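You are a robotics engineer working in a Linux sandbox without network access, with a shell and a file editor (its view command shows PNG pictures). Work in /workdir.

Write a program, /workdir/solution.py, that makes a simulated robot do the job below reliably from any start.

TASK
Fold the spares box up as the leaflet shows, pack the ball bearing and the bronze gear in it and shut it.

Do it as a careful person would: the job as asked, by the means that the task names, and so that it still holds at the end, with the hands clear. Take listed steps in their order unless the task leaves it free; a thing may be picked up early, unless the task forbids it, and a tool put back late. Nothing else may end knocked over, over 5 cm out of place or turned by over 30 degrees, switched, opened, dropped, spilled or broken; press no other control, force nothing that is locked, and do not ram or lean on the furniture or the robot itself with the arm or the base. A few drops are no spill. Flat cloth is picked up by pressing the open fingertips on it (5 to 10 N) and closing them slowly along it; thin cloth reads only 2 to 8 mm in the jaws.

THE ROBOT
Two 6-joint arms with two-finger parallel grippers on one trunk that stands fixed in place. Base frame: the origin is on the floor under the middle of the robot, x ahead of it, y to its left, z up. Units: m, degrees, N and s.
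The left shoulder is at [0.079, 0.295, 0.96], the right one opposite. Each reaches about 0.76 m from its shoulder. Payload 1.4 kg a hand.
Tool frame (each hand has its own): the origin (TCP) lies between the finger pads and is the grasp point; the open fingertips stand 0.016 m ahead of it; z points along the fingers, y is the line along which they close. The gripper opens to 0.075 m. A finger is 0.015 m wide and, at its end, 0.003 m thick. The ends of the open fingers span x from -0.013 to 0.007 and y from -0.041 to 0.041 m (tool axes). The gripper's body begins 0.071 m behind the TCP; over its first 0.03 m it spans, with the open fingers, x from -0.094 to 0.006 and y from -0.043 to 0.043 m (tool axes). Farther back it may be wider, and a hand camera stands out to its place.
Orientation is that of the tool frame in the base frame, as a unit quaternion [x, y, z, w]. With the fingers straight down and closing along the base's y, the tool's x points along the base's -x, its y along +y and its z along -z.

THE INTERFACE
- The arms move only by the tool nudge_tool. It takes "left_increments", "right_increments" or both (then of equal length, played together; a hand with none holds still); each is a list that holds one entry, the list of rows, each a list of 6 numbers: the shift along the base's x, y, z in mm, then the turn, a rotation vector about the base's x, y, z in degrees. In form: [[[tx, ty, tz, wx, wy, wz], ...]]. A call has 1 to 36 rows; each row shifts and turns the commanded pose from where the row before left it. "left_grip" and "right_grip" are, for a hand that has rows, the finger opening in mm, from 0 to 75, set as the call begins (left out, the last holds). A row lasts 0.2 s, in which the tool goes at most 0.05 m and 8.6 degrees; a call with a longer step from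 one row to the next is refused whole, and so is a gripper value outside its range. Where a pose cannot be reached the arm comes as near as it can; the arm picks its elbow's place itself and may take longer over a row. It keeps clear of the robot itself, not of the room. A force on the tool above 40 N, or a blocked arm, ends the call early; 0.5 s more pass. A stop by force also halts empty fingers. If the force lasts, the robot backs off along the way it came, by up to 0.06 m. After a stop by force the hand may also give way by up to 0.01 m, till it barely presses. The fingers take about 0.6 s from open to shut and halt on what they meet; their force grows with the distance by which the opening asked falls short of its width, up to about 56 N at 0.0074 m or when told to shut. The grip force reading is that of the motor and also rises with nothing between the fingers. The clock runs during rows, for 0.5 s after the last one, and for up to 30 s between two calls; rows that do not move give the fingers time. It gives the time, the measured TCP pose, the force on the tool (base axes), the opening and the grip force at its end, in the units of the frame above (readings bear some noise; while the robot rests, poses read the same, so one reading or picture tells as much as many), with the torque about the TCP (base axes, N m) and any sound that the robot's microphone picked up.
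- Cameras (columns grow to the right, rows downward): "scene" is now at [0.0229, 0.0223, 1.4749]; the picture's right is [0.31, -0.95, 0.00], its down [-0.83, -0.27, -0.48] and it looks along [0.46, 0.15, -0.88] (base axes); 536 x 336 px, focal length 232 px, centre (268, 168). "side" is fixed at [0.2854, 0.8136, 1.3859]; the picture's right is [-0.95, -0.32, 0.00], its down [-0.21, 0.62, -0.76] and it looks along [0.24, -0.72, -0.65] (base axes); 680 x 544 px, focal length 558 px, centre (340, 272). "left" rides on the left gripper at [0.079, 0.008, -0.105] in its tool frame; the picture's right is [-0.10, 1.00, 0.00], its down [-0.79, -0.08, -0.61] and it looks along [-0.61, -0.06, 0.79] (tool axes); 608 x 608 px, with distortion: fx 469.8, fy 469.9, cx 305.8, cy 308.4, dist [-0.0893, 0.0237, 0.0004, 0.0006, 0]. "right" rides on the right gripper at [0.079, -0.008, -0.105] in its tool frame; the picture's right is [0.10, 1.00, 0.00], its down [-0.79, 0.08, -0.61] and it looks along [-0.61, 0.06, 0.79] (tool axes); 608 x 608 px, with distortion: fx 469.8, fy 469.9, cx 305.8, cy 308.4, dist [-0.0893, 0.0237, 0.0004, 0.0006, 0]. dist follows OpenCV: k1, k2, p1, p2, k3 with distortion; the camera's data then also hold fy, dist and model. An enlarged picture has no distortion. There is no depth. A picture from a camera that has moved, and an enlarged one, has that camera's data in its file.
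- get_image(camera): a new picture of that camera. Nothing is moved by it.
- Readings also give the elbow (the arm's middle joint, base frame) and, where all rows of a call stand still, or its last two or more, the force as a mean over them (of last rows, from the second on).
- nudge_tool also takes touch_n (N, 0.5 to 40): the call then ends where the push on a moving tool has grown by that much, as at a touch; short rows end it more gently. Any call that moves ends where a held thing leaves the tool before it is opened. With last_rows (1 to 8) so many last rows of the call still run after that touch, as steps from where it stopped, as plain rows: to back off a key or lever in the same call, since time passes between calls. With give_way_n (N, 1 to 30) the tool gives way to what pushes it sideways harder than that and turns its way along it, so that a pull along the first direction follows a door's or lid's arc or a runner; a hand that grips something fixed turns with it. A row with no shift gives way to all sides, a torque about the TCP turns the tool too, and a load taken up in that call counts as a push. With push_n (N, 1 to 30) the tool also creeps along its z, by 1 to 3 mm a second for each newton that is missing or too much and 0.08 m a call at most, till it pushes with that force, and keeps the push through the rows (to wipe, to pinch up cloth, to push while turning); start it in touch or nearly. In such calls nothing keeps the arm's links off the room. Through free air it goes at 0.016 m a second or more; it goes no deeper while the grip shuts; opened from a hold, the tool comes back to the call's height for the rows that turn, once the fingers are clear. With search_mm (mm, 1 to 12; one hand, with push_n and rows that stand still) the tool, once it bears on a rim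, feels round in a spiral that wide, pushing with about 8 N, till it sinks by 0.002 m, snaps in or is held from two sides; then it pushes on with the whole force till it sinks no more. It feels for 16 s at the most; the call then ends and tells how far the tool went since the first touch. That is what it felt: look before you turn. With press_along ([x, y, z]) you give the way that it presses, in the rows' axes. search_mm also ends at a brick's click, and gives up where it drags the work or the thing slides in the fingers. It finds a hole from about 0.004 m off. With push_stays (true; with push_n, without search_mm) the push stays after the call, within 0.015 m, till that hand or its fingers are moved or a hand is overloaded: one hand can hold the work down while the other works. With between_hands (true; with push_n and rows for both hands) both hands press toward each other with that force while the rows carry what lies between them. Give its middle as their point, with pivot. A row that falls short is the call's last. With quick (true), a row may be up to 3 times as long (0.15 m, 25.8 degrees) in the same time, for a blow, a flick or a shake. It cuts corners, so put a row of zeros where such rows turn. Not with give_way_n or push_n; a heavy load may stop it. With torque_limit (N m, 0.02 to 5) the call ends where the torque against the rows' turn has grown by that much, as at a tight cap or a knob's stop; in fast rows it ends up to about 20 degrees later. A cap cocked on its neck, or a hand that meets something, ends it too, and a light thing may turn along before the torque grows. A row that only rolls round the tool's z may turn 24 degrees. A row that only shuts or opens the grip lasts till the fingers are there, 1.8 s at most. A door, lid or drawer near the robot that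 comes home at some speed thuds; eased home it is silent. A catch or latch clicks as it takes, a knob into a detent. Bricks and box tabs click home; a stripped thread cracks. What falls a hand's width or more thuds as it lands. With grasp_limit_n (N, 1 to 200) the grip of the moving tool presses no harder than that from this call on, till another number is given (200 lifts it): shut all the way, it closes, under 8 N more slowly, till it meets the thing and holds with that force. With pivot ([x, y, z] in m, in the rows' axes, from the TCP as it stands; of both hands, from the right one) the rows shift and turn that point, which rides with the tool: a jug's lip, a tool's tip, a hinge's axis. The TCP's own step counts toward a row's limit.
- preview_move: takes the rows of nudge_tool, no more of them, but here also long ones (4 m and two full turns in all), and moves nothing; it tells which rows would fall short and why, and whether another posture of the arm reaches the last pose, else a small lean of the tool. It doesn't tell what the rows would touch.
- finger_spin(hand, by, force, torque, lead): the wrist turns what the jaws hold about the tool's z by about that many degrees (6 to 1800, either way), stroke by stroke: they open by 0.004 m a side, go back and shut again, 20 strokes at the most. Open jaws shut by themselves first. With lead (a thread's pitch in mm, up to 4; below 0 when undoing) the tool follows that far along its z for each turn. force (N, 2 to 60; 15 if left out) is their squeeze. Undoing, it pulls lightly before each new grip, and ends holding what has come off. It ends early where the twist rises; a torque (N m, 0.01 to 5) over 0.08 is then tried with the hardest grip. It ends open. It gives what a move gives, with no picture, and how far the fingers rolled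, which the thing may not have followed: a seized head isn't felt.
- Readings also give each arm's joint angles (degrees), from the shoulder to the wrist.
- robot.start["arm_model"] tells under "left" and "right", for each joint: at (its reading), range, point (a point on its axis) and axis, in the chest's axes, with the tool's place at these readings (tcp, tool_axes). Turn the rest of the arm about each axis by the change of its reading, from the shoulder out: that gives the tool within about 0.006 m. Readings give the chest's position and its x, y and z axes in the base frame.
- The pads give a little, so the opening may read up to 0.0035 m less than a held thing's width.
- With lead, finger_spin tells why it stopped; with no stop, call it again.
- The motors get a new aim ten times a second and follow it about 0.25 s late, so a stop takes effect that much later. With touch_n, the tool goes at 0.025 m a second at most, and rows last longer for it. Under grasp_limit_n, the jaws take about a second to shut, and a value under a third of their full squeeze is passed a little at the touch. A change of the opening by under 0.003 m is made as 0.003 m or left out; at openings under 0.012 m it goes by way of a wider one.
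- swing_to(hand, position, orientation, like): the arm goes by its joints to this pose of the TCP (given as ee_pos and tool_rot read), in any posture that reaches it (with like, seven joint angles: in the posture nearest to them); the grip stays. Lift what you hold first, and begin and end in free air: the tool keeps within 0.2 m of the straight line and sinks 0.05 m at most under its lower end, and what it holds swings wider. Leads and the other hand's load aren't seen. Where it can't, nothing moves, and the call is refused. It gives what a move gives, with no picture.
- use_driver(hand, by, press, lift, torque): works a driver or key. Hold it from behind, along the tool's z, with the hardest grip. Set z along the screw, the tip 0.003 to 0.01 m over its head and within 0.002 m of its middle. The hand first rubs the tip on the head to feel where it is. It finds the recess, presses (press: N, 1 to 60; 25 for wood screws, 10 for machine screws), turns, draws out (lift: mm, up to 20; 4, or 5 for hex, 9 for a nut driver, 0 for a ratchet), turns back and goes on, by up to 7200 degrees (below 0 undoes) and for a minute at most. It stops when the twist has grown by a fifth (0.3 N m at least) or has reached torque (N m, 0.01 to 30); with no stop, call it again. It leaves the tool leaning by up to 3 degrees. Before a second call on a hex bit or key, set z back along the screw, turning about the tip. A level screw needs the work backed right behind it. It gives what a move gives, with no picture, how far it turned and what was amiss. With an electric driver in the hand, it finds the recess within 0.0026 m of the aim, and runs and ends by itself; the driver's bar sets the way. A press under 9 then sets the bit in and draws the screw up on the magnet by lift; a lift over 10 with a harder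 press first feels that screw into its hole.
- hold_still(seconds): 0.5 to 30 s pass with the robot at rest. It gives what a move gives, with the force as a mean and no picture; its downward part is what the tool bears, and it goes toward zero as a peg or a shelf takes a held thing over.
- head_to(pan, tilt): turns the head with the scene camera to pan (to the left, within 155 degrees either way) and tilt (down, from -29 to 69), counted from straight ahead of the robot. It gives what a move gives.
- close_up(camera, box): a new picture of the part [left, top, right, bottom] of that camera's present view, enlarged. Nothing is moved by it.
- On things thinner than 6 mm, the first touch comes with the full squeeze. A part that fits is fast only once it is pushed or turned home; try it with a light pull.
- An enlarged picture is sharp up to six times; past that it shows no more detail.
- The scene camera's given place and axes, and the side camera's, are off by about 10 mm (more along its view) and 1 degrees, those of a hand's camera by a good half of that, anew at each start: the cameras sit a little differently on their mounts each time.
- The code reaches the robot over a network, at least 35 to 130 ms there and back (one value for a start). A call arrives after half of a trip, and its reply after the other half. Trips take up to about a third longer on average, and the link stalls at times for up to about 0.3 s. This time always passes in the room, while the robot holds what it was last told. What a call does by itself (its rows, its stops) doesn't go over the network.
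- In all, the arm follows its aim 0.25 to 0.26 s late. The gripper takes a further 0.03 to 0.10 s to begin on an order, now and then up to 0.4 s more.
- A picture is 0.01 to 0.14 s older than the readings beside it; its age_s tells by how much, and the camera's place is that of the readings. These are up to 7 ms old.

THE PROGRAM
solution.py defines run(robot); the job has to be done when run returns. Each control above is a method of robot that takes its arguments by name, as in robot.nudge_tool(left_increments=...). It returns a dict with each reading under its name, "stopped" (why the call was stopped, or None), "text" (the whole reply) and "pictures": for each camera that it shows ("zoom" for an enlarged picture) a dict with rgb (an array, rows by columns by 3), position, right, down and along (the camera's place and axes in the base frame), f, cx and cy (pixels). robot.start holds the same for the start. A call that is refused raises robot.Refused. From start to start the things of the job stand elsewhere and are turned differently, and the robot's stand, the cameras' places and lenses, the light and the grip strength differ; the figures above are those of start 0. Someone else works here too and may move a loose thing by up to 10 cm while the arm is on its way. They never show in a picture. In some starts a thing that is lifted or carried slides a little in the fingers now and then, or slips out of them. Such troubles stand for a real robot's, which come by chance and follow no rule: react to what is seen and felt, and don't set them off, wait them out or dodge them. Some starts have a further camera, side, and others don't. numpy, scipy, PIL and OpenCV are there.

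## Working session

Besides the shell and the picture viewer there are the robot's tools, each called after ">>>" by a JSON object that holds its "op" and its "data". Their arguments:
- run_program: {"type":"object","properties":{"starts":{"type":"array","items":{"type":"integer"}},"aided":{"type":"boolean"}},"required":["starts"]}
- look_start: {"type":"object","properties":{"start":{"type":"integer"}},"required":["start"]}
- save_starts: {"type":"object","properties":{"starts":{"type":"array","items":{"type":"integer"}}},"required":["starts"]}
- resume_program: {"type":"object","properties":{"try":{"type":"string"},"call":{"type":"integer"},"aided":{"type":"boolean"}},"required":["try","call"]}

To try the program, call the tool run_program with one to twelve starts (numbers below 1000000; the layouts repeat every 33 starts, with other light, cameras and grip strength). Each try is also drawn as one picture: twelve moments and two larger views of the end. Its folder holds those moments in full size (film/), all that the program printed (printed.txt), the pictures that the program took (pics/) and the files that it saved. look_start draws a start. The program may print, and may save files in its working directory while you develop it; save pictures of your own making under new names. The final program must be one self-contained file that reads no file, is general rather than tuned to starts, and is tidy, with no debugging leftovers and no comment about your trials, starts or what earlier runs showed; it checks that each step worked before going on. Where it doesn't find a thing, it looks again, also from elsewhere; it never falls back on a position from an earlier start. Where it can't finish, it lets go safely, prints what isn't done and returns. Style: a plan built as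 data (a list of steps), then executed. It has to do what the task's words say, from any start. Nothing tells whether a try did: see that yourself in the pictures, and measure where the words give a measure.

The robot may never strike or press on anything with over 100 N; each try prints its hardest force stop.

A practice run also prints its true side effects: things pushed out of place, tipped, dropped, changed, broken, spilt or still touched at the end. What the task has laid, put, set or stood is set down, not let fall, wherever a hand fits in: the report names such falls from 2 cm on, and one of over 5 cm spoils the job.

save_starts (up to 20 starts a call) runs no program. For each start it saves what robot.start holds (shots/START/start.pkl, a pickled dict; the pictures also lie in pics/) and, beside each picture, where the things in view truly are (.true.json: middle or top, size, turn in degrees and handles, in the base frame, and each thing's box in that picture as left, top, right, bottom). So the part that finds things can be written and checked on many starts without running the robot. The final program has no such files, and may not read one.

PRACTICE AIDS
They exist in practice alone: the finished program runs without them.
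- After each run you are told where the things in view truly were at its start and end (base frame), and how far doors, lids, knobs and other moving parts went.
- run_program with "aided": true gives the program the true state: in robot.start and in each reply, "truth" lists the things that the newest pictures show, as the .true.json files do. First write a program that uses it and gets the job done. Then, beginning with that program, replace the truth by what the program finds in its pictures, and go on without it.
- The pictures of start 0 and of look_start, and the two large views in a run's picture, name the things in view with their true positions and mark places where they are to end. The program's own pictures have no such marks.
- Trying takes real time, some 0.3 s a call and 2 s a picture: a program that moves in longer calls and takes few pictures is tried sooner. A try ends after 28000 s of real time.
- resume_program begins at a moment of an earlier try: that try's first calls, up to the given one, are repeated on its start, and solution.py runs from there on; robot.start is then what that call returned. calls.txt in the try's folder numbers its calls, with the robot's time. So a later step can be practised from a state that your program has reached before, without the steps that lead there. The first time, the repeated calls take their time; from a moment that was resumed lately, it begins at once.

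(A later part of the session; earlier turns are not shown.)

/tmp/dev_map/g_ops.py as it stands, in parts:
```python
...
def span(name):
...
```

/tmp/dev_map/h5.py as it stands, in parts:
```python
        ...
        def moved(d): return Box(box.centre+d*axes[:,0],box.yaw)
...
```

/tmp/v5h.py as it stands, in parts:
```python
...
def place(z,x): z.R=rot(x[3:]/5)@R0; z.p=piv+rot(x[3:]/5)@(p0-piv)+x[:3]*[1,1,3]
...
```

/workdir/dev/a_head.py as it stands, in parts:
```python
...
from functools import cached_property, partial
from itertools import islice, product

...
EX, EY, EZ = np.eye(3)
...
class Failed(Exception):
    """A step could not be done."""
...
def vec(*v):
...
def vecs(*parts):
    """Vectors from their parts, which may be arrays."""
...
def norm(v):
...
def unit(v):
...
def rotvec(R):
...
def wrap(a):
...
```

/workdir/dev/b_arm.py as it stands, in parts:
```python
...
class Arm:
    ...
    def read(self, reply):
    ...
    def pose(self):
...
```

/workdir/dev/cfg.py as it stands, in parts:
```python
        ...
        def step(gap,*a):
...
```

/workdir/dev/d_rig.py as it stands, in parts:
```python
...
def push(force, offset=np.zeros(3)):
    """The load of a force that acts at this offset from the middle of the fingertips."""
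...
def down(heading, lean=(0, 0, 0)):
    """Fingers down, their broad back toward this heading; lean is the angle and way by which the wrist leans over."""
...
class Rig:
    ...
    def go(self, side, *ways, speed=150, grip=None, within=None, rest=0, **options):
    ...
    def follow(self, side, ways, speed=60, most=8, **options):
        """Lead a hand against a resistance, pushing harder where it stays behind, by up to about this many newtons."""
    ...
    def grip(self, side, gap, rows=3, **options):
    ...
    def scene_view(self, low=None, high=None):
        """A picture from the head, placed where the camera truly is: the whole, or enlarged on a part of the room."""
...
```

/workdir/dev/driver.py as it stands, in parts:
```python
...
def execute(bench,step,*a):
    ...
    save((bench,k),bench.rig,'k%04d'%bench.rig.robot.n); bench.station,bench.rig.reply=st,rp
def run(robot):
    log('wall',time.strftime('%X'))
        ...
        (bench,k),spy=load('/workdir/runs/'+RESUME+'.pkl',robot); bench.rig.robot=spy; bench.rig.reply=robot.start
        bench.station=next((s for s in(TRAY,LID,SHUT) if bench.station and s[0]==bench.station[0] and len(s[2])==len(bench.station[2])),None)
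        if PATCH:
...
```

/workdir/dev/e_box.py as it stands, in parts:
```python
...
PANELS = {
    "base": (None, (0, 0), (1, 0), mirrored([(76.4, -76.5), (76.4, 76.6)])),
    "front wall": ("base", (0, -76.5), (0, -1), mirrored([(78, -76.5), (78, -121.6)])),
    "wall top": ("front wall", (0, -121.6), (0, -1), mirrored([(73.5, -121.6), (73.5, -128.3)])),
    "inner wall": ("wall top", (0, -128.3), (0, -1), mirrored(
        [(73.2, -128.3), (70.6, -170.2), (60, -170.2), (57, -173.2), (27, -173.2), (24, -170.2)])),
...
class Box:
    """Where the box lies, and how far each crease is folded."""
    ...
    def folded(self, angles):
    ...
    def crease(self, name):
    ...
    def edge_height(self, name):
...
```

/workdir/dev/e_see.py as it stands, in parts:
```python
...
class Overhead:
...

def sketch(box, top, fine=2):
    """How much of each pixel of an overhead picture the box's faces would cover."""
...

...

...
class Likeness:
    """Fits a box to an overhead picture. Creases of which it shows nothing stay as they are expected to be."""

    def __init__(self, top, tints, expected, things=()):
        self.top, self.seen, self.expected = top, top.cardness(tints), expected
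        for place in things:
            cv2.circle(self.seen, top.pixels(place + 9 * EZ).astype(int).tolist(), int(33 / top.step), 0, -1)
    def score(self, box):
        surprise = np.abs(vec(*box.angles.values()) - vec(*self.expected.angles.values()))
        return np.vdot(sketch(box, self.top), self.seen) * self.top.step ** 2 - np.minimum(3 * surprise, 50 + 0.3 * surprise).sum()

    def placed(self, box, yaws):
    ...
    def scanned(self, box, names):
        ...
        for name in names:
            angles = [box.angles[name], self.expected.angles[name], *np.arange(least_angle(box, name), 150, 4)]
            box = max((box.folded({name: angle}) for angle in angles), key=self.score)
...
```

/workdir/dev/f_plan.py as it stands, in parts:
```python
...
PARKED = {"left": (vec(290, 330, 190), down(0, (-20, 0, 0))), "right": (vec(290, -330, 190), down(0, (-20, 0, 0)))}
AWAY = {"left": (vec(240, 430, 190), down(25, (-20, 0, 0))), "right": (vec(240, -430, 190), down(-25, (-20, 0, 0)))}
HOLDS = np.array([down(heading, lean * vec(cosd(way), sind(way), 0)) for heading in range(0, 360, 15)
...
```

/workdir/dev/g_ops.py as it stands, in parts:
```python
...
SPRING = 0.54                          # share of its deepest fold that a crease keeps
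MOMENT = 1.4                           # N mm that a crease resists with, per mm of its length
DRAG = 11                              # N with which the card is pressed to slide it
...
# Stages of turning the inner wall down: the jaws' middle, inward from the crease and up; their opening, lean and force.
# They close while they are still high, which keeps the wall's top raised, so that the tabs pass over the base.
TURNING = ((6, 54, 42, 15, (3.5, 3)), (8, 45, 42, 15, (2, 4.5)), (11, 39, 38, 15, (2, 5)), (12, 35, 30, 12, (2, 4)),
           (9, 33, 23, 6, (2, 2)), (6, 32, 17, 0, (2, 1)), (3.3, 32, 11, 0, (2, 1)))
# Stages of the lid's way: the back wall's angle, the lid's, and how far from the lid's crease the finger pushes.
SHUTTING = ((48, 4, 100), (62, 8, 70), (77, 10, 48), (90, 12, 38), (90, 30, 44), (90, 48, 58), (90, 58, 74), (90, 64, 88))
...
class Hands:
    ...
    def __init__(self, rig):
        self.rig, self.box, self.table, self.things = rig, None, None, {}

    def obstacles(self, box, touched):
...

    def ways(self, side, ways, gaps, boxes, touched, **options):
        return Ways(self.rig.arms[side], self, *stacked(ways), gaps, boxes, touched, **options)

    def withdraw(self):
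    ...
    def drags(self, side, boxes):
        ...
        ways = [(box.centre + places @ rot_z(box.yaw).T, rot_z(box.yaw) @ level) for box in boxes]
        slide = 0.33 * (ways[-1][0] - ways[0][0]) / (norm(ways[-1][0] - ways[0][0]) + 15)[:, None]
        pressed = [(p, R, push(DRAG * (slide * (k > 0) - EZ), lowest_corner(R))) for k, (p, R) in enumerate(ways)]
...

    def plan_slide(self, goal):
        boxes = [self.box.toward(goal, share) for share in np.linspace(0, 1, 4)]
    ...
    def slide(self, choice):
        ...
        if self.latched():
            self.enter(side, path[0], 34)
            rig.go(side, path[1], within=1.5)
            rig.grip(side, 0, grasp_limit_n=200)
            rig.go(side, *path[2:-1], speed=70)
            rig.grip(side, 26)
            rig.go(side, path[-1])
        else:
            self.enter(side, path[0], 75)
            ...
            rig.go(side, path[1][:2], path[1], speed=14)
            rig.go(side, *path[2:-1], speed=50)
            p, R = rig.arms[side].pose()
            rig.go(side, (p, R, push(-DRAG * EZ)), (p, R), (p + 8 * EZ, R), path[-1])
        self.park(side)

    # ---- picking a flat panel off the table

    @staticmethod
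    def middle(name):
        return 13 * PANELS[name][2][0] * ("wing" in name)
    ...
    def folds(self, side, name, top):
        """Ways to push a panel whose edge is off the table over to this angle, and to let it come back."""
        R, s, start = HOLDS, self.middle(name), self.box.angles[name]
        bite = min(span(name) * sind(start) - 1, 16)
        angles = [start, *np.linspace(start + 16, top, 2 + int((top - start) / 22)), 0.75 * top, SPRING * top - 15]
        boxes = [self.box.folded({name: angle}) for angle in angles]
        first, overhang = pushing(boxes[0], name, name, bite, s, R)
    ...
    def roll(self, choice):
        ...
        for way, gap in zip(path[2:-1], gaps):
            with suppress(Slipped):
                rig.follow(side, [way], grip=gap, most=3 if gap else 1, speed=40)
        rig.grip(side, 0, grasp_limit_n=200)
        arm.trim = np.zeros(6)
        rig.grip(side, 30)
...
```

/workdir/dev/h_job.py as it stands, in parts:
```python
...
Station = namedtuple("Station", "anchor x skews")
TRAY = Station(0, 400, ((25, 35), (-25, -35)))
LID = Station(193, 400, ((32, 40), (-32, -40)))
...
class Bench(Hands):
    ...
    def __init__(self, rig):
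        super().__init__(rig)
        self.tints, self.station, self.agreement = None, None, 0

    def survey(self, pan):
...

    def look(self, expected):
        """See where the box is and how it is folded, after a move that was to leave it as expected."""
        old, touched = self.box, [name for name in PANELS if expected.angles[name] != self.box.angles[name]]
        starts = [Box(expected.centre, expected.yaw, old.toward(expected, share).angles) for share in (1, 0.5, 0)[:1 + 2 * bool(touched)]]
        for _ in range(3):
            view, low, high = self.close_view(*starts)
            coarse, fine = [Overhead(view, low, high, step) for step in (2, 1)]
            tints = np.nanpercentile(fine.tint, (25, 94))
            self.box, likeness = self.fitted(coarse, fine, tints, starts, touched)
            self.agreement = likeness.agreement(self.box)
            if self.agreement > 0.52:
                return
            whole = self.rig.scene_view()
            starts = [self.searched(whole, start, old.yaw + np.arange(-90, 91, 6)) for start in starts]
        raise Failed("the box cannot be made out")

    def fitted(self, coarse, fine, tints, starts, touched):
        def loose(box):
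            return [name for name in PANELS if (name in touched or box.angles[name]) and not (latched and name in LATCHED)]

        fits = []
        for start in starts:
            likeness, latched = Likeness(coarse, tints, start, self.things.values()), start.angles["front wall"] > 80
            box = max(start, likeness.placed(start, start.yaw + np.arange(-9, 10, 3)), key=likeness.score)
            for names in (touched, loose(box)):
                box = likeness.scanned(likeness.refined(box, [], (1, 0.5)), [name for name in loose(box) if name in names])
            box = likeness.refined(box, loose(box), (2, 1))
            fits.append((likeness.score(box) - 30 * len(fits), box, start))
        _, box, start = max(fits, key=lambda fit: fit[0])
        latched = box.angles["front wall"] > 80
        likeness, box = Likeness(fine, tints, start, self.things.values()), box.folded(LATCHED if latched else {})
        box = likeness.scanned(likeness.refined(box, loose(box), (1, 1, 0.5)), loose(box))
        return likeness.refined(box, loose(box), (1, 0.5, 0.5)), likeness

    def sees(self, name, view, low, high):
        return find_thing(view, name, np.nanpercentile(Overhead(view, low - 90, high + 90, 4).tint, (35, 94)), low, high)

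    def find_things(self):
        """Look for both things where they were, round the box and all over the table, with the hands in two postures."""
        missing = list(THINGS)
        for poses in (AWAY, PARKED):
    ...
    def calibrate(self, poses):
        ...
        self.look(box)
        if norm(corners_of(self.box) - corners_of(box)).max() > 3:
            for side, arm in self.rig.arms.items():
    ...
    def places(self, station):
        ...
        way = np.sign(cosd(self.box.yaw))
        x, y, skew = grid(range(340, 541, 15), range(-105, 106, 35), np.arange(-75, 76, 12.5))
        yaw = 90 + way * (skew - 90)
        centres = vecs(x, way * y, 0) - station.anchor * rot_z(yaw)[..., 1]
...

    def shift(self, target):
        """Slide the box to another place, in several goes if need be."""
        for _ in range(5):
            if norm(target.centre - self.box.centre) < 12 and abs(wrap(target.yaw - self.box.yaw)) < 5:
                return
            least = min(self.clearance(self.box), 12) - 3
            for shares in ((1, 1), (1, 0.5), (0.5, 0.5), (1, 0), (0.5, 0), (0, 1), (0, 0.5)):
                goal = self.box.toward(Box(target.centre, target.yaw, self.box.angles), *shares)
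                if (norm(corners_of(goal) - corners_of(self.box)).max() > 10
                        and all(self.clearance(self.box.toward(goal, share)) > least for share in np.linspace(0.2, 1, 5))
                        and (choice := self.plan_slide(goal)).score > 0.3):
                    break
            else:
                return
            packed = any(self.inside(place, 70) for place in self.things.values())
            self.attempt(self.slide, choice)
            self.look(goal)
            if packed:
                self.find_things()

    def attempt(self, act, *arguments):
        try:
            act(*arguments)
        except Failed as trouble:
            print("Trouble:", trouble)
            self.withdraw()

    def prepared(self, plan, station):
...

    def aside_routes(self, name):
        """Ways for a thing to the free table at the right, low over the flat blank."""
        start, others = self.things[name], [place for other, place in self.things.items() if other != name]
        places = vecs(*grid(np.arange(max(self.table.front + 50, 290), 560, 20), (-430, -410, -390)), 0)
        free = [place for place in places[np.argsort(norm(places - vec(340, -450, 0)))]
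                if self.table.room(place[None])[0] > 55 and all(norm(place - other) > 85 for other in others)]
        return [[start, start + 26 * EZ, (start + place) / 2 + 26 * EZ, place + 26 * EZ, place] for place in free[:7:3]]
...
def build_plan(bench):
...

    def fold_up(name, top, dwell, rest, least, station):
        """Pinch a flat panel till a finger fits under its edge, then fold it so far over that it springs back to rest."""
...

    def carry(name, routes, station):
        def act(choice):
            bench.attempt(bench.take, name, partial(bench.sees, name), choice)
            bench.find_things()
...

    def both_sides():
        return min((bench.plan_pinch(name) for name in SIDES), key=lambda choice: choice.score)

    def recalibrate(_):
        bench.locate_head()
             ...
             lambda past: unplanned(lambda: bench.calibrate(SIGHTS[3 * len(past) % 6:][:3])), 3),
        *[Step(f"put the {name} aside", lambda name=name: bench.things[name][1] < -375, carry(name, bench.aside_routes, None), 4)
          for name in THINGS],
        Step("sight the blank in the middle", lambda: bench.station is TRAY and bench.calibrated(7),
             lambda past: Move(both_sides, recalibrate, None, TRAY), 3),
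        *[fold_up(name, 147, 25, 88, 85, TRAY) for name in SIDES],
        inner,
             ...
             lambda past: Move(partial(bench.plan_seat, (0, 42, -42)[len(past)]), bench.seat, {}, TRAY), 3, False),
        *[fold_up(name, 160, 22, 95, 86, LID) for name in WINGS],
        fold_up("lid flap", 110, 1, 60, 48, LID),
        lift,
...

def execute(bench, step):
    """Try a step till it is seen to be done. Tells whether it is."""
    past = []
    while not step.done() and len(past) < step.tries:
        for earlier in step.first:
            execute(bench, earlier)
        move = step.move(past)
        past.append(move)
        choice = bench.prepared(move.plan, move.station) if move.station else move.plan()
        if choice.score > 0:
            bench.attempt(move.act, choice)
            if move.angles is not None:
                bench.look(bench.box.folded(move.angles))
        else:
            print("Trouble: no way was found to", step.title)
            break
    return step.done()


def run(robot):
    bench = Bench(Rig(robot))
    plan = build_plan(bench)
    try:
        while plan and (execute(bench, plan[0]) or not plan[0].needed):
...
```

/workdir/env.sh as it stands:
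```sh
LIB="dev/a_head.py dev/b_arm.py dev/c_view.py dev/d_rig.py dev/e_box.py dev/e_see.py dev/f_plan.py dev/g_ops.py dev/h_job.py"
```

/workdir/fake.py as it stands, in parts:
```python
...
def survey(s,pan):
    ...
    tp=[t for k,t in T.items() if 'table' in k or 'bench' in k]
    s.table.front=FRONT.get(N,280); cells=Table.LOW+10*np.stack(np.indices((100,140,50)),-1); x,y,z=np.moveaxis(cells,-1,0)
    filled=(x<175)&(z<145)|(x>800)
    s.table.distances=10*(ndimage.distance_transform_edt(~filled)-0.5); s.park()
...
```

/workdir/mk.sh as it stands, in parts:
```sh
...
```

```bash
cd /workdir; cat > /tmp/ed.py <<'EOF'
def sub(f,a,b,n=1):
    s=open('/workdir/dev/'+f).read(); assert s.count(a)>=1,(f,a); assert n!=1 or s.count(a)==1,(f,a,s.count(a)); open('/workdir/dev/'+f,'w').write(s.replace(a,b))
def between(f,a,b,new):
    s=open('/workdir/dev/'+f).read(); assert s.count(a)==1,(f,a,s.count(a)); i=s.index(a); j=s.index(b,i+1) if b else len(s); open('/workdir/dev/'+f,'w').write(s[:i]+new+s[j:])
EOF
cp /tmp/ed.py ed.py; python3 - <<'EOF'
exec(open('/workdir/ed.py').read())
sub('f_plan.py','''"right": (vec(240, -430, 190), down(-25, (-20, 0, 0)))}''','''"right": (vec(260, -340, 270), down(0, (-35, 0, 0)))}''')
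# ---- vision
sub('e_see.py','''    """Fits a box to an overhead picture. Creases of which it shows nothing stay as they are expected to be."""

    def __init__(self, top, tints, expected, things=()):
        self.top, self.seen, self.expected = top, top.cardness(tints), expected
''','''    """Fits a box to an overhead picture. Creases of which it shows nothing stay as they are expected to be, and none
    is taken to be folded much farther than it was to be at the most."""

    def __init__(self, top, tints, expected, things=(), most=None):
        self.top, self.seen, self.expected = top, top.cardness(tints), expected
        self.most = {name: angle + 28 for name, angle in (most or expected.angles).items()}
''')
sub('e_see.py','''        surprise = np.abs(vec(*box.angles.values()) - vec(*self.expected.angles.values()))
        return np.vdot(sketch(box, self.top), self.seen) * self.top.step ** 2 - np.minimum(3 * surprise, 50 + 0.3 * surprise).sum()
''','''        angles, expected, most = [vec(*part.values()) for part in (box.angles, self.expected.angles, self.most)]
        doubt = np.minimum(3 * np.abs(angles - expected), 50 + 0.3 * np.abs(angles - expected)) + 100 * np.maximum(angles - most, 0)
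        return np.vdot(sketch(box, self.top), self.seen) * self.top.step ** 2 - doubt.sum()
''')
sub('e_see.py','''*np.arange(least_angle(box, name), 150, 4)]''','''*np.arange(least_angle(box, name), self.most[name], 4)]''')
between('h_job.py','    def look(self, expected):','    def sees(self','''    def look(self, expected):
        """See where the box is and how it is folded, after a move that was to leave it as expected. If it is not
        found there, search the table for it, and then once more with the hands out of the way."""
        old, turn = self.box, wrap(expected.yaw - self.box.yaw)
        touched = [name for name in PANELS if expected.angles[name] != old.angles[name]]
        self.bent |= set(touched)
        most = {name: max(old.angles[name], expected.angles[name]) for name in PANELS}
        starts = [Box(expected.centre, expected.yaw, old.toward(expected, share).angles) for share in ((1, 0.5, 0) if touched else (1,))]
        fits = [self.fitted(starts, [old], np.arange(-9 - max(turn, 0), 10 - min(turn, 0), 3), touched, most)]
        for poses, enough in ((PARKED, 0.5), (AWAY, 0.44)):
            if max(fit[0] for fit in fits) < enough:
                self.park(poses=poses)
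                found = self.searched(self.rig.scene_view(), starts[len(starts) // 2], old.yaw + np.arange(-90, 91, 6))
                fits.append(self.fitted([Box(found.centre, found.yaw, start.angles) for start in starts], [], range(-9, 10, 3), touched, most))
                self.park()
        self.agreement, self.box = max(fits, key=lambda fit: fit[0])
        if self.agreement < 0.36:
            raise Failed("the box cannot be made out")

    def fitted(self, starts, others, turns, touched, most):
        """The best fit to a new picture, from several guesses, and how well the picture bears it out."""
        def loose(box):
            return [name for name in PANELS if name in self.bent and not (box.angles["front wall"] > 80 and name in LATCHED)]

        view, low, high = self.close_view(*starts, *others)
        coarse, fine = [Overhead(view, low, high, step) for step in (2, 1)]
        tints, fits = np.nanpercentile(fine.tint, (25, 94)), []
        for start in starts:
            likeness, free = Likeness(coarse, tints, start, self.things.values(), most), loose(start)
            box = max(start, likeness.placed(start, start.yaw + np.array(turns)), key=likeness.score)
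            for names in (touched, free):
                box = likeness.scanned(likeness.refined(box, [], (1, 0.5)), [name for name in free if name in names])
            box = likeness.refined(box, free, (2, 1))
            fits.append((likeness.score(box) - 30 * len(fits), box, start))
        _, box, start = max(fits, key=lambda fit: fit[0])
        likeness, free = Likeness(fine, tints, start, self.things.values(), most), loose(box)
        box = box.folded(LATCHED if box.angles["front wall"] > 80 else {})
        box = likeness.refined(likeness.scanned(likeness.refined(box, free, (1, 1, 0.5)), free), free, (1, 0.5, 0.5))
        return likeness.agreement(box), box

''')
sub('h_job.py','''        self.tints, self.station, self.agreement = None, None, 0
''','''        self.tints, self.station, self.agreement, self.bent = None, None, 0, set()
''')
# ---- stations, sliding
sub('h_job.py','''TRAY = Station(''','''FLAT = Station(0, 410, ((25, 35), (0, 0), (-25, -35)))
TRAY = Station(''')
sub('h_job.py','''        x, y, skew = grid(range(340, 541, 15), range(-105, 106, 35), np.arange(-75, 76, 12.5))
''','''        skews = np.arange(-75, 76, 12.5) if self.standing() else [wrap(way * (self.box.yaw - 90) + 90)]
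        x, y, skew = grid(range(340, 541, 15), range(-105, 106, 35), skews)
''')
between('h_job.py','    def shift(self, target):','    def attempt(self','''    def shift(self, target):
        """Slide the box to another place, in several goes if need be. It can only be turned by a standing side."""
        for _ in range(5):
            here = self.box
            target = Box(target.centre, target.yaw if self.standing() else here.yaw, here.angles)
            if norm(target.centre - here.centre) < 10 and abs(wrap(target.yaw - here.yaw)) < 4:
                return
            least = min(self.clearance(here), 12) - 3
            for shares in ((1, 1), (1, 0.5), (0.5, 0.5), (1, 0), (0.5, 0), (0, 1), (0, 0.5)):
                goal = here.toward(target, *shares)
                if (moved(here, goal) > 8 and all(self.clearance(here.toward(goal, share)) > least for share in np.linspace(0.2, 1, 5))
                        and (choice := self.plan_slide(goal)).score > 0.2):
                    break
            else:
                return
            packed = any(self.inside(place, 70) for place in self.things.values())
            self.attempt(self.slide, choice)
            self.look(goal)
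            if packed:
                self.find_things()
            if moved(here, self.box) < 4:
                return

''')
sub('h_job.py','''norm(corners_of(self.box) - corners_of(box)).max() > 3''','''moved(box, self.box) > 3''')
sub('e_see.py','''def sketch(box''','''def moved(box, other):
    """How far the box's outline lies from where it does at another place."""
    return norm(corners_of(Box(other.centre, other.yaw, box.angles)) - corners_of(box)).max()


def sketch(box''')
between('g_ops.py','    def plan_slide(self, goal):','            self.enter(side, path[0], 34)','''    def standing(self):
        return [name for name in SIDES if self.box.angles[name] > 65]

    def plan_slide(self, goal):
        boxes = [self.box.toward(goal, share) for share in np.linspace(0, 1, 4)]
        if self.standing():
            return best_of(self.alone(lambda side: self.carries(side, name, boxes)) for name in self.standing())
        return self.alone(lambda side: self.drags(side, boxes))

    def slide(self, choice):
        rig, side, path = self.rig, choice.side, choice.path
        if self.standing():
''')
sub('g_ops.py','''            rig.go(side, *path[2:-1], speed=70)
            rig.grip(side, 26)''','''            rig.go(side, *path[2:-1], speed=70)
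            rig.follow(side, path[-2:-1], most=2)
            rig.go(side, path[-2])
            rig.grip(side, 26)''')
sub('g_ops.py','''            rig.go(side, *path[2:-1], speed=50)
            p, R = rig.arms[side].pose()
''','''            rig.go(side, *path[2:-1], speed=50)
            p, R, load = path[-2]
            for _ in range(2):
                behind = (p - rig.arms[side].pose()[0]) * [1, 1, 0]
                if norm(behind) > 4:
                    load = load + push(min(0.2, 3 / norm(behind)) * behind)
                    rig.go(side, (p, R, load))
            p, R = rig.arms[side].pose()
''')
sub('g_ops.py','''slide = 0.33 * (ways[-1][0] - ways[0][0]) / (norm(ways[-1][0] - ways[0][0]) + 15)[:, None]''','''slide = 0.45 * unit(boxes[-1].centre - boxes[0].centre)''')
# ---- shunning
sub('g_ops.py','''        self.rig, self.box, self.table, self.things = rig, None, None, {}
''','''        self.rig, self.box, self.table, self.things, self.shunned = rig, None, None, {}, []
''')
sub('g_ops.py','''    def ways(self, side, ways, gaps, boxes, touched, **options):
        return Ways(self.rig.arms[side], self, *stacked(ways), gaps, boxes, touched, **options)
''','''    def ways(self, side, ways, gaps, boxes, touched, merit=1, **options):
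        """Rate paths of a hand; those that begin like one that has failed rate lower."""
        p, R, load = stacked(ways)
        failures = sum((norm(rotvec(R[:, 1] @ failed.T)) < 22) * (hand == side) for hand, failed in self.shunned)
        merit = np.minimum(merit, np.where(failures, 0.7 ** failures, np.inf))
        return Ways(self.rig.arms[side], self, p, R, load, gaps, boxes, touched, merit, **options)

    def shun(self, choice):
        if choice.side:
            self.shunned.append((choice.side, choice.path[1][1]))
''')
sub('h_job.py','''    def attempt(self, act, *arguments):
        try:
            act(*arguments)
        except Failed as trouble:
            print("Trouble:", trouble)
            self.withdraw()
''','''    def attempt(self, act, choice):
        try:
            act(choice)
        except Failed as trouble:
            print("Trouble:", trouble)
            self.shun(choice)
            self.withdraw()
''')
sub('h_job.py','''bench.attempt(bench.take, name, partial(bench.sees, name), choice)''','''bench.attempt(partial(bench.take, name, partial(bench.sees, name)), choice)''')
between('h_job.py','def execute(bench, step):','def run(robot):','''def execute(bench, step):
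    """Try a step till it is seen to be done. Tells whether it is."""
    past, bench.shunned = [], []
    while not step.done() and len(past) < step.tries:
        shunned = bench.shunned
        for earlier in step.first:
            execute(bench, earlier)
        move, bench.shunned = step.move(past), shunned
        past.append(move)
        choice = bench.prepared(move.plan, move.station) if move.station else move.plan()
        if choice.score <= 0:
            print("Trouble: no way was found to", step.title)
            break
        before = bench.box
        bench.attempt(move.act, choice)
        if move.angles is not None:
            bench.look(before.folded(move.angles))
        if move.angles and all(abs(bench.box.angles[name] - before.angles[name]) < 3 for name in move.angles):
            bench.shun(choice)
    return step.done()


''')
# ---- aside
sub('h_job.py','''        places = vecs(*grid(np.arange(max(self.table.front + 50, 290), 560, 20), (-430, -410, -390)), 0)
''','''        places = vecs(*grid(np.arange(max(self.table.front + 50, 290), 560, 20), range(-430, -330, 20)), 0)
''')
sub('h_job.py','''                if self.table.room(place[None])[0] > 55 and all(norm(place - other) > 85 for other in others)]''','''                if self.aside(place + 12 * EY) and self.table.room(place[None])[0] > 55 and all(norm(place - other) > 85 for other in others)]''')
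sub('h_job.py','''    def aside_routes(self, name):''','''    def aside(self, place):
        return place[1] < max(-375, self.table.end + 105)

    def aside_routes(self, name):''')
sub('h_job.py','''bench.things[name][1] < -375''','''bench.aside(bench.things[name])''')
# ---- folding
sub('g_ops.py','''        R, s, start = HOLDS, self.middle(name), self.box.angles[name]
''','''        R, s, start = HOLDS, self.middle(name), self.box.angles[name]
        if start < LOW_FOLD:
            start = np.clip(start, np.degrees(np.arcsin(10 / span(name))), 22)
''')
sub('g_ops.py','''MOMENT = 1.4 ''','''LOW_FOLD = 62                          # a panel that seems to be folded by less may in truth lie much lower
MOMENT = 1.4 ''')
between('h_job.py','    def fold_up(name, top','    def carry(name','''    def fold_up(title, which, top, dwell, rest, least, station):
        """Pinch a flat panel till a finger fits under its edge, then fold it so far over that it springs back to rest."""
        def move(past):
            name, pinched = which(), [move.act.func == bench.pinch for move in past]
            strokes = len(list(takewhile(bool, pinched[::-1])))
            low = strokes < 3 and bench.box.edge_height(name) < 12 - 1.2 * strokes
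            if low or (past and not strokes and angle(name) < min(LOW_FOLD, least - 14)):
                return pinch(name, station)
            return fold(name, top + 5 * (bool(past) and angle(name) > least - 14), dwell, rest, station)

        return Step(f"fold the {title}", lambda: angle(which()) >= least, move, 14)

    def side(rank):
        return sorted(SIDES, key=lambda name: bench.box.crease(name)[0][0])[rank]

''')
between('h_job.py','    def both_sides():','    def recalibrate','''    def near_side_jobs():
        return min(bench.plan_pinch(side(0)), bench.plan_fold(side(0), 147), key=lambda choice: choice.score)._replace(side=None)

''')
sub('h_job.py','''lambda: bench.station is TRAY and bench.calibrated(7),
             lambda past: Move(both_sides, recalibrate, None, TRAY), 3),
        *[fold_up(name, 147, 25, 88, 85, TRAY) for name in SIDES],''','''lambda: bench.station is not None and bench.calibrated(7),
             lambda past: Move(near_side_jobs, recalibrate, None, FLAT), 3),
        fold_up("near side", partial(side, 0), 147, 25, 88, 85, FLAT),
        fold_up("far side", partial(side, 1), 147, 25, 88, 85, TRAY),''')
sub('h_job.py','''        *[fold_up(name, 160, 22, 95, 86, LID) for name in WINGS],
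        fold_up("lid flap", 110, 1, 60, 48, LID),''','''        *[fold_up(name, partial(str, name), 160, 22, 95, 86, LID) for name in WINGS],
        fold_up("lid flap", lambda: "lid flap", 110, 1, 60, 48, LID),''')
sub('a_head.py','import islice, product','import islice, product, takewhile')
# ---- roll
between('g_ops.py','# They close while they are still high','# Stages of the lid','''# They shut only when they are deep down, so that they push the inner wall near its tabs.
TURNING = ((6, 54, 42, 15, (3.5, 3)), (8, 44, 42, 15, (2, 4.5)), (11, 34, 42, 15, (2, 6)), (14, 24, 38, 12, (1, 6.5)),
           (14, 16, 34, 8, (1, 5.5)), (13, 12, 30, 4, (1, 4)), (10, 12, 24, 3, (0, 2)), (6, 12, 17, 2, (0, 2)), (4, 12, 0, 2, (0, 2)))
''')
sub('g_ops.py','''            with suppress(Slipped):
                rig.follow(side, [way], grip=gap, most=3 if gap else 1, speed=40)
        rig.grip(side, 0, grasp_limit_n=200)
''','''            closing = way[0][2] < 14 and gap < 28
            arm.trim *= not closing
            with suppress(Slipped):
                rig.follow(side, [way], grip=gap, most=3, speed=30 if closing else 40)
        rig.grip(side, 0, rows=6, grasp_limit_n=200)
''')
sub('driver.py','''for s in(TRAY,LID,SHUT) if bench.station and s[0]==bench.station[0] and len(s[2])==len(bench.station[2])''','''for s in(FLAT,TRAY,LID,SHUT) if bench.station and s[0]==bench.station[0] and len(s[2])==len(bench.station[2])''')
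EOF
sed -i 's/s.table.front=FRONT.get(N,280);/s.table.front=FRONT.get(N,280); s.table.end=-480;/; s/filled=(x<175)&(z<145)|(x>800)/filled=(x<175)\&(z<145)|(x>800)|(y<-480)/' fake.py
(python3 fake.py 0 2 6 > /tmp/f1.txt 2>&1 &) ; python3 fake.py 19 9 4 > /tmp/f2.txt 2>&1; sleep 5; cat /tmp/f1.txt /tmp/f2.txt
```

```text
START 0 [494.  294.8   0. ] -161 {'ball bearing': array([ 482., -180.,    0.]), 'bronze gear': array([ 612., -104.,    0.])}
take_ball_be:1.33R take_bronze_:0.89R 
 [place 0.90 (415 35 199) 1s] slide:1.28L pinch_RS:0.94L pinch_RS:0.94L fold_RS_147_:0.90R 
 [place 1.17 (400 35 205) 0s] slide:1.28L pinch_LS:1.17L pinch_LS:1.17L fold_LS_147_:1.02L pinch_IW:0.86L pinch_IW:0.78L fold_ear:0.96L fold_ear:0.70L 
 [place 0.93 (400 -35 155) 1s] slide:1.28L fold_ear:0.93R 
 [place 1.08 (400 35 205) 1s] slide:1.28L fold_ear:1.08R fold_RS_97_1:1.02R fold_LS_97_1:1.07L roll:1.02L 
 [place 1.08 (482 140 155) 0s] slide:1.28L pinch_RW:1.08R pinch_RW:1.08R fold_RW_160_:1.02L pinch_LW:1.17R pinch_LW:1.17R fold_LW_160_:0.97R pinch_FLAP:0.94L pinch_FLAP:0.94L pinch_FLAP:0.94L fold_FLAP_11:1.02R 
 [place 0.89 (475 35 192) 20s] slide:1.25L lift_lid:0.89R take_ball_be:1.04R take_bronze_:0.85R shut:1.05R 
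sim 1392 s, calls 562, cpu 41
START 2 [451.3 112.9   0. ] 157 {'ball bearing': array([ 448., -307.,    0.]), 'bronze gear': array([ 318., -186.,    0.])}
take_ball_be:1.33R take_bronze_:1.33R 
 [place 0.94 (415 -35 157) 1s] slide:1.25L pinch_RS:0.94R pinch_RS:0.94R fold_RS_147_:1.02L 
 [place 1.17 (400 -35 155) 0s] slide:1.28L pinch_LS:1.17R pinch_LS:1.17R fold_LS_147_:0.98R pinch_IW:1.06L pinch_IW:1.06L fold_ear:0.72L fold_ear:1.08L fold_ear:0.93R 
 [place 1.08 (400 35 205) 1s] slide:1.28L fold_ear:1.08R fold_RS_97_1:1.02R fold_LS_97_1:1.02L roll:1.09L 
 [place 1.08 (482 140 155) 0s] slide:1.28L pinch_RW:1.08R pinch_RW:1.08R fold_RW_160_:1.02L pinch_LW:1.17R pinch_LW:1.17R fold_LW_160_:1.07R pinch_FLAP:0.94L pinch_FLAP:0.94L pinch_FLAP:0.94L fold_FLAP_11:1.06R 
 [place 1.00 (415 105 192) 4s] slide:1.28L lift_lid:1.00R 
 [place 1.19 (415 35 192) 0s] slide:1.28L take_ball_be:1.19R 
 [place 0.88 (415 -35 192) 1s] slide:1.28R take_bronze_:0.89R 
 [place 0.95 (445 35 192) 5s] slide:1.15L shut:1.17R 
sim 1418 s, calls 580, cpu 34
START 6 [448.5  43.9   0. ] -16 {'ball bearing': array([ 580., -178.,    0.]), 'bronze gear': array([ 361., -182.,    0.])}
take_ball_be:1.00R take_bronze_:1.33R 
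 [place 0.86 (415 -35 -16) 1s] slide:1.28L pinch_LS:0.94R pinch_LS:0.94R fold_LS_147_:0.87L 
 [place 1.17 (400 -35 -25) 0s] slide:1.28L pinch_RS:1.17R pinch_RS:1.17R fold_RS_147_:0.95R pinch_IW:0.86R pinch_IW:0.78R fold_ear:0.70R fold_ear:0.96R fold_ear:1.08L 
 [place 0.93 (400 35 25) 1s] slide:1.28L fold_ear:0.93L fold_RS_97_1:1.02L fold_LS_97_1:0.87R 
 [place 1.12 (400 -35 -25) 0s] slide:1.28L roll:1.12R 
 [place 1.17 (482 -140 25) 0s] slide:1.28R pinch_RW:1.17L pinch_RW:1.17L fold_RW_160_:1.02L pinch_LW:1.08L pinch_LW:1.08L fold_LW_160_:0.77R pinch_FLAP:0.94R pinch_FLAP:0.94R pinch_FLAP:0.94R fold_FLAP_11:1.02L 
 [place 1.00 (415 -105 -12) 4s] slide:1.28R lift_lid:1.00L take_ball_be:1.30R take_bronze_:1.08R shut:1.06L 
sim 1374 s, calls 562, cpu 25
START 19 [454.1 297.5   0. ] 12 {'ball bearing': array([543.,  30.,   0.]), 'bronze gear': array([404., -36.,   0.])}
take_ball_be:0.85R take_bronze_:1.33R 
 [place 0.87 (415 105 12) 4s] slide:1.28L pinch_LS:0.94L pinch_LS:0.94L fold_LS_147_:0.87R 
 [place 1.17 (400 35 25) 0s] slide:1.28L pinch_RS:1.17L pinch_RS:1.17L fold_RS_147_:0.93L pinch_IW:1.07R pinch_IW:1.06R fold_ear:1.08R fold_ear:0.72R 
 [place 1.08 (400 -35 -25) 1s] slide:1.28L fold_ear:1.08L 
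 [place 0.93 (400 35 25) 1s] slide:1.28L fold_ear:0.93L fold_RS_97_1:1.02L fold_LS_97_1:1.02R 
 [place 1.12 (400 -35 -25) 0s] slide:1.28L roll:1.12R 
 [place 1.17 (482 -140 25) 0s] slide:1.28R pinch_RW:1.17L pinch_RW:1.17L fold_RW_160_:0.93L pinch_LW:1.08L pinch_LW:1.08L fold_LW_160_:0.81R pinch_FLAP:0.94R pinch_FLAP:0.94R pinch_FLAP:0.94R fold_FLAP_11:1.18L 
 [place 1.00 (415 -35 -12) 2s] slide:1.28R lift_lid:1.00L take_ball_be:1.30R take_bronze_:1.08R shut:1.17L 
sim 1405 s, calls 571, cpu 26
START 9 [548.7 196.8   0. ] 155 {'ball bearing': array([ 542., -206.,    0.]), 'bronze gear': array([ 522., -433.,    0.])}
take_ball_be:1.15R 
 [place 0.94 (415 35 155) 2s] slide:1.15L pinch_RS:0.94R pinch_RS:0.94R fold_RS_147_:1.02L 
 [place 1.17 (400 -35 155) 0s] slide:1.28L pinch_LS:1.17R pinch_LS:1.17R fold_LS_147_:1.02R pinch_IW:1.07L pinch_IW:1.06L fold_ear:0.72L fold_ear:1.08L fold_ear:0.93R 
 [place 1.08 (400 35 205) 1s] slide:1.28L fold_ear:1.08R fold_RS_97_1:1.02R fold_LS_97_1:1.02L roll:1.09L 
 [place 1.08 (482 140 155) 0s] slide:1.28L pinch_RW:1.08R pinch_RW:1.08R fold_RW_160_:1.02L pinch_LW:1.17R pinch_LW:1.17R fold_LW_160_:0.87R pinch_FLAP:0.94L pinch_FLAP:0.94L pinch_FLAP:0.94L fold_FLAP_11:1.02R 
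 [place 1.00 (445 105 192) 15s] slide:1.28L lift_lid:1.00R take_ball_be:0.80R 
 [place 0.49 (445 35 218) 6s] slide:1.21L 
 [place 0.49 (475 35 192) 6s] take_bronze_:0.48R 
 [place 1.17 (415 35 192) 1s] slide:1.28R shut:1.17R 
sim 1379 s, calls 559, cpu 50
START 4 [429.  250.3   0. ] 142 {'ball bearing': array([ 321., -257.,    0.]), 'bronze gear': array([ 328., -125.,    0.])}
take_ball_be:1.33R take_bronze_:1.33R 
 [place 1.02 (430 -35 142) 1s] slide:1.18R pinch_RS:1.17R pinch_RS:1.17R fold_RS_147_:1.02L 
 [place 1.17 (400 -35 155) 0s] slide:1.28L pinch_LS:1.17R pinch_LS:1.17R fold_LS_147_:1.02R pinch_IW:1.07L pinch_IW:1.06L fold_ear:0.72L fold_ear:1.08L fold_ear:0.93R 
 [place 1.08 (400 35 205) 1s] slide:1.28L fold_ear:1.08R fold_RS_97_1:1.02R fold_LS_97_1:1.02L roll:1.09L 
 [place 1.08 (482 140 155) 0s] slide:1.28L pinch_RW:1.08R pinch_RW:1.08R fold_RW_160_:1.02L pinch_LW:1.17R pinch_LW:1.17R fold_LW_160_:1.02R pinch_FLAP:0.94L pinch_FLAP:0.94L pinch_FLAP:0.94L fold_FLAP_11:1.02R 
 [place 1.00 (475 35 192) 21s] slide:1.25L lift_lid:1.00R take_ball_be:1.04R take_bronze_:0.85R shut:1.05R 
sim 1374 s, calls 553, cpu 41
```

```bash
cd /workdir; python3 - <<'EOF'
exec(open('/workdir/ed.py').read())
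between('g_ops.py','        for way, gap in zip(path[2:-1], gaps):','        rig.grip(side, 0, rows=6, grasp_limit_n=200)\n        arm.trim','''        stages = list(zip(path[2:-1], gaps))
        for part, most, speed in ((stages[:-3], 3, 40), (stages[-3:], 2, 30)):
            arm.trim = np.zeros(6)
            for way, gap in part:
                with suppress(Slipped):
                    rig.follow(side, [way], grip=gap, most=most, speed=speed)
''')
EOF
sed -n '/    def roll(self/,/def plan_seat/p' dev/g_ops.py
cat > dev/cfg.py <<'EOF'
FILM=('roll','shut','lift'); LIMIT=2500
EOF
. ./env.sh; ./mk.sh $LIB dev/x_dbg.py dev/driver.py dev/cfg.py; python3 -m pyflakes solution.py 2>/dev/null | head
```

```text
    def roll(self, choice):
        _, side, path, _, hold = choice
        rig, arm, (p, R, _), gaps = self.rig, self.rig.arms[side], path[1], self.roll_gaps()
        inward = -self.box.crease("front wall")[1][:, 0]
        self.press(other(side), hold)
        self.enter(side, path[0], gaps[0])
        rig.go(side, (p + 5 * EZ, R), within=2)
        rig.go(side, path[1], within=1.5)
        rig.go(side, (p + 10 * inward, R, push(2 * inward)), speed=20)
        stages = list(zip(path[2:-1], gaps))
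        for part, most, speed in ((stages[:-3], 3, 40), (stages[-3:], 2, 30)):
            arm.trim = np.zeros(6)
            for way, gap in part:
                with suppress(Slipped):
                    rig.follow(side, [way], grip=gap, most=most, speed=speed)
        rig.grip(side, 0, rows=6, grasp_limit_n=200)
        arm.trim = np.zeros(6)
        rig.grip(side, 30)
        rig.go(side, arm.pose())
        rig.go(side, path[-1])
        self.park(side)
        self.lift(other(side), hold)

    def plan_seat(self, x):
```

```bash
cd /workdir; cat > dev/cfg.py <<'EOF'
FILM=('roll','shut'); LIMIT=2500; WATCH=('FW','TOP','IW','BW','LID','FLAP','RW','LW')
EOF
. ./env.sh; ./mk.sh $LIB dev/x_dbg.py dev/driver.py dev/cfg.py
```

```text
(no output)
```

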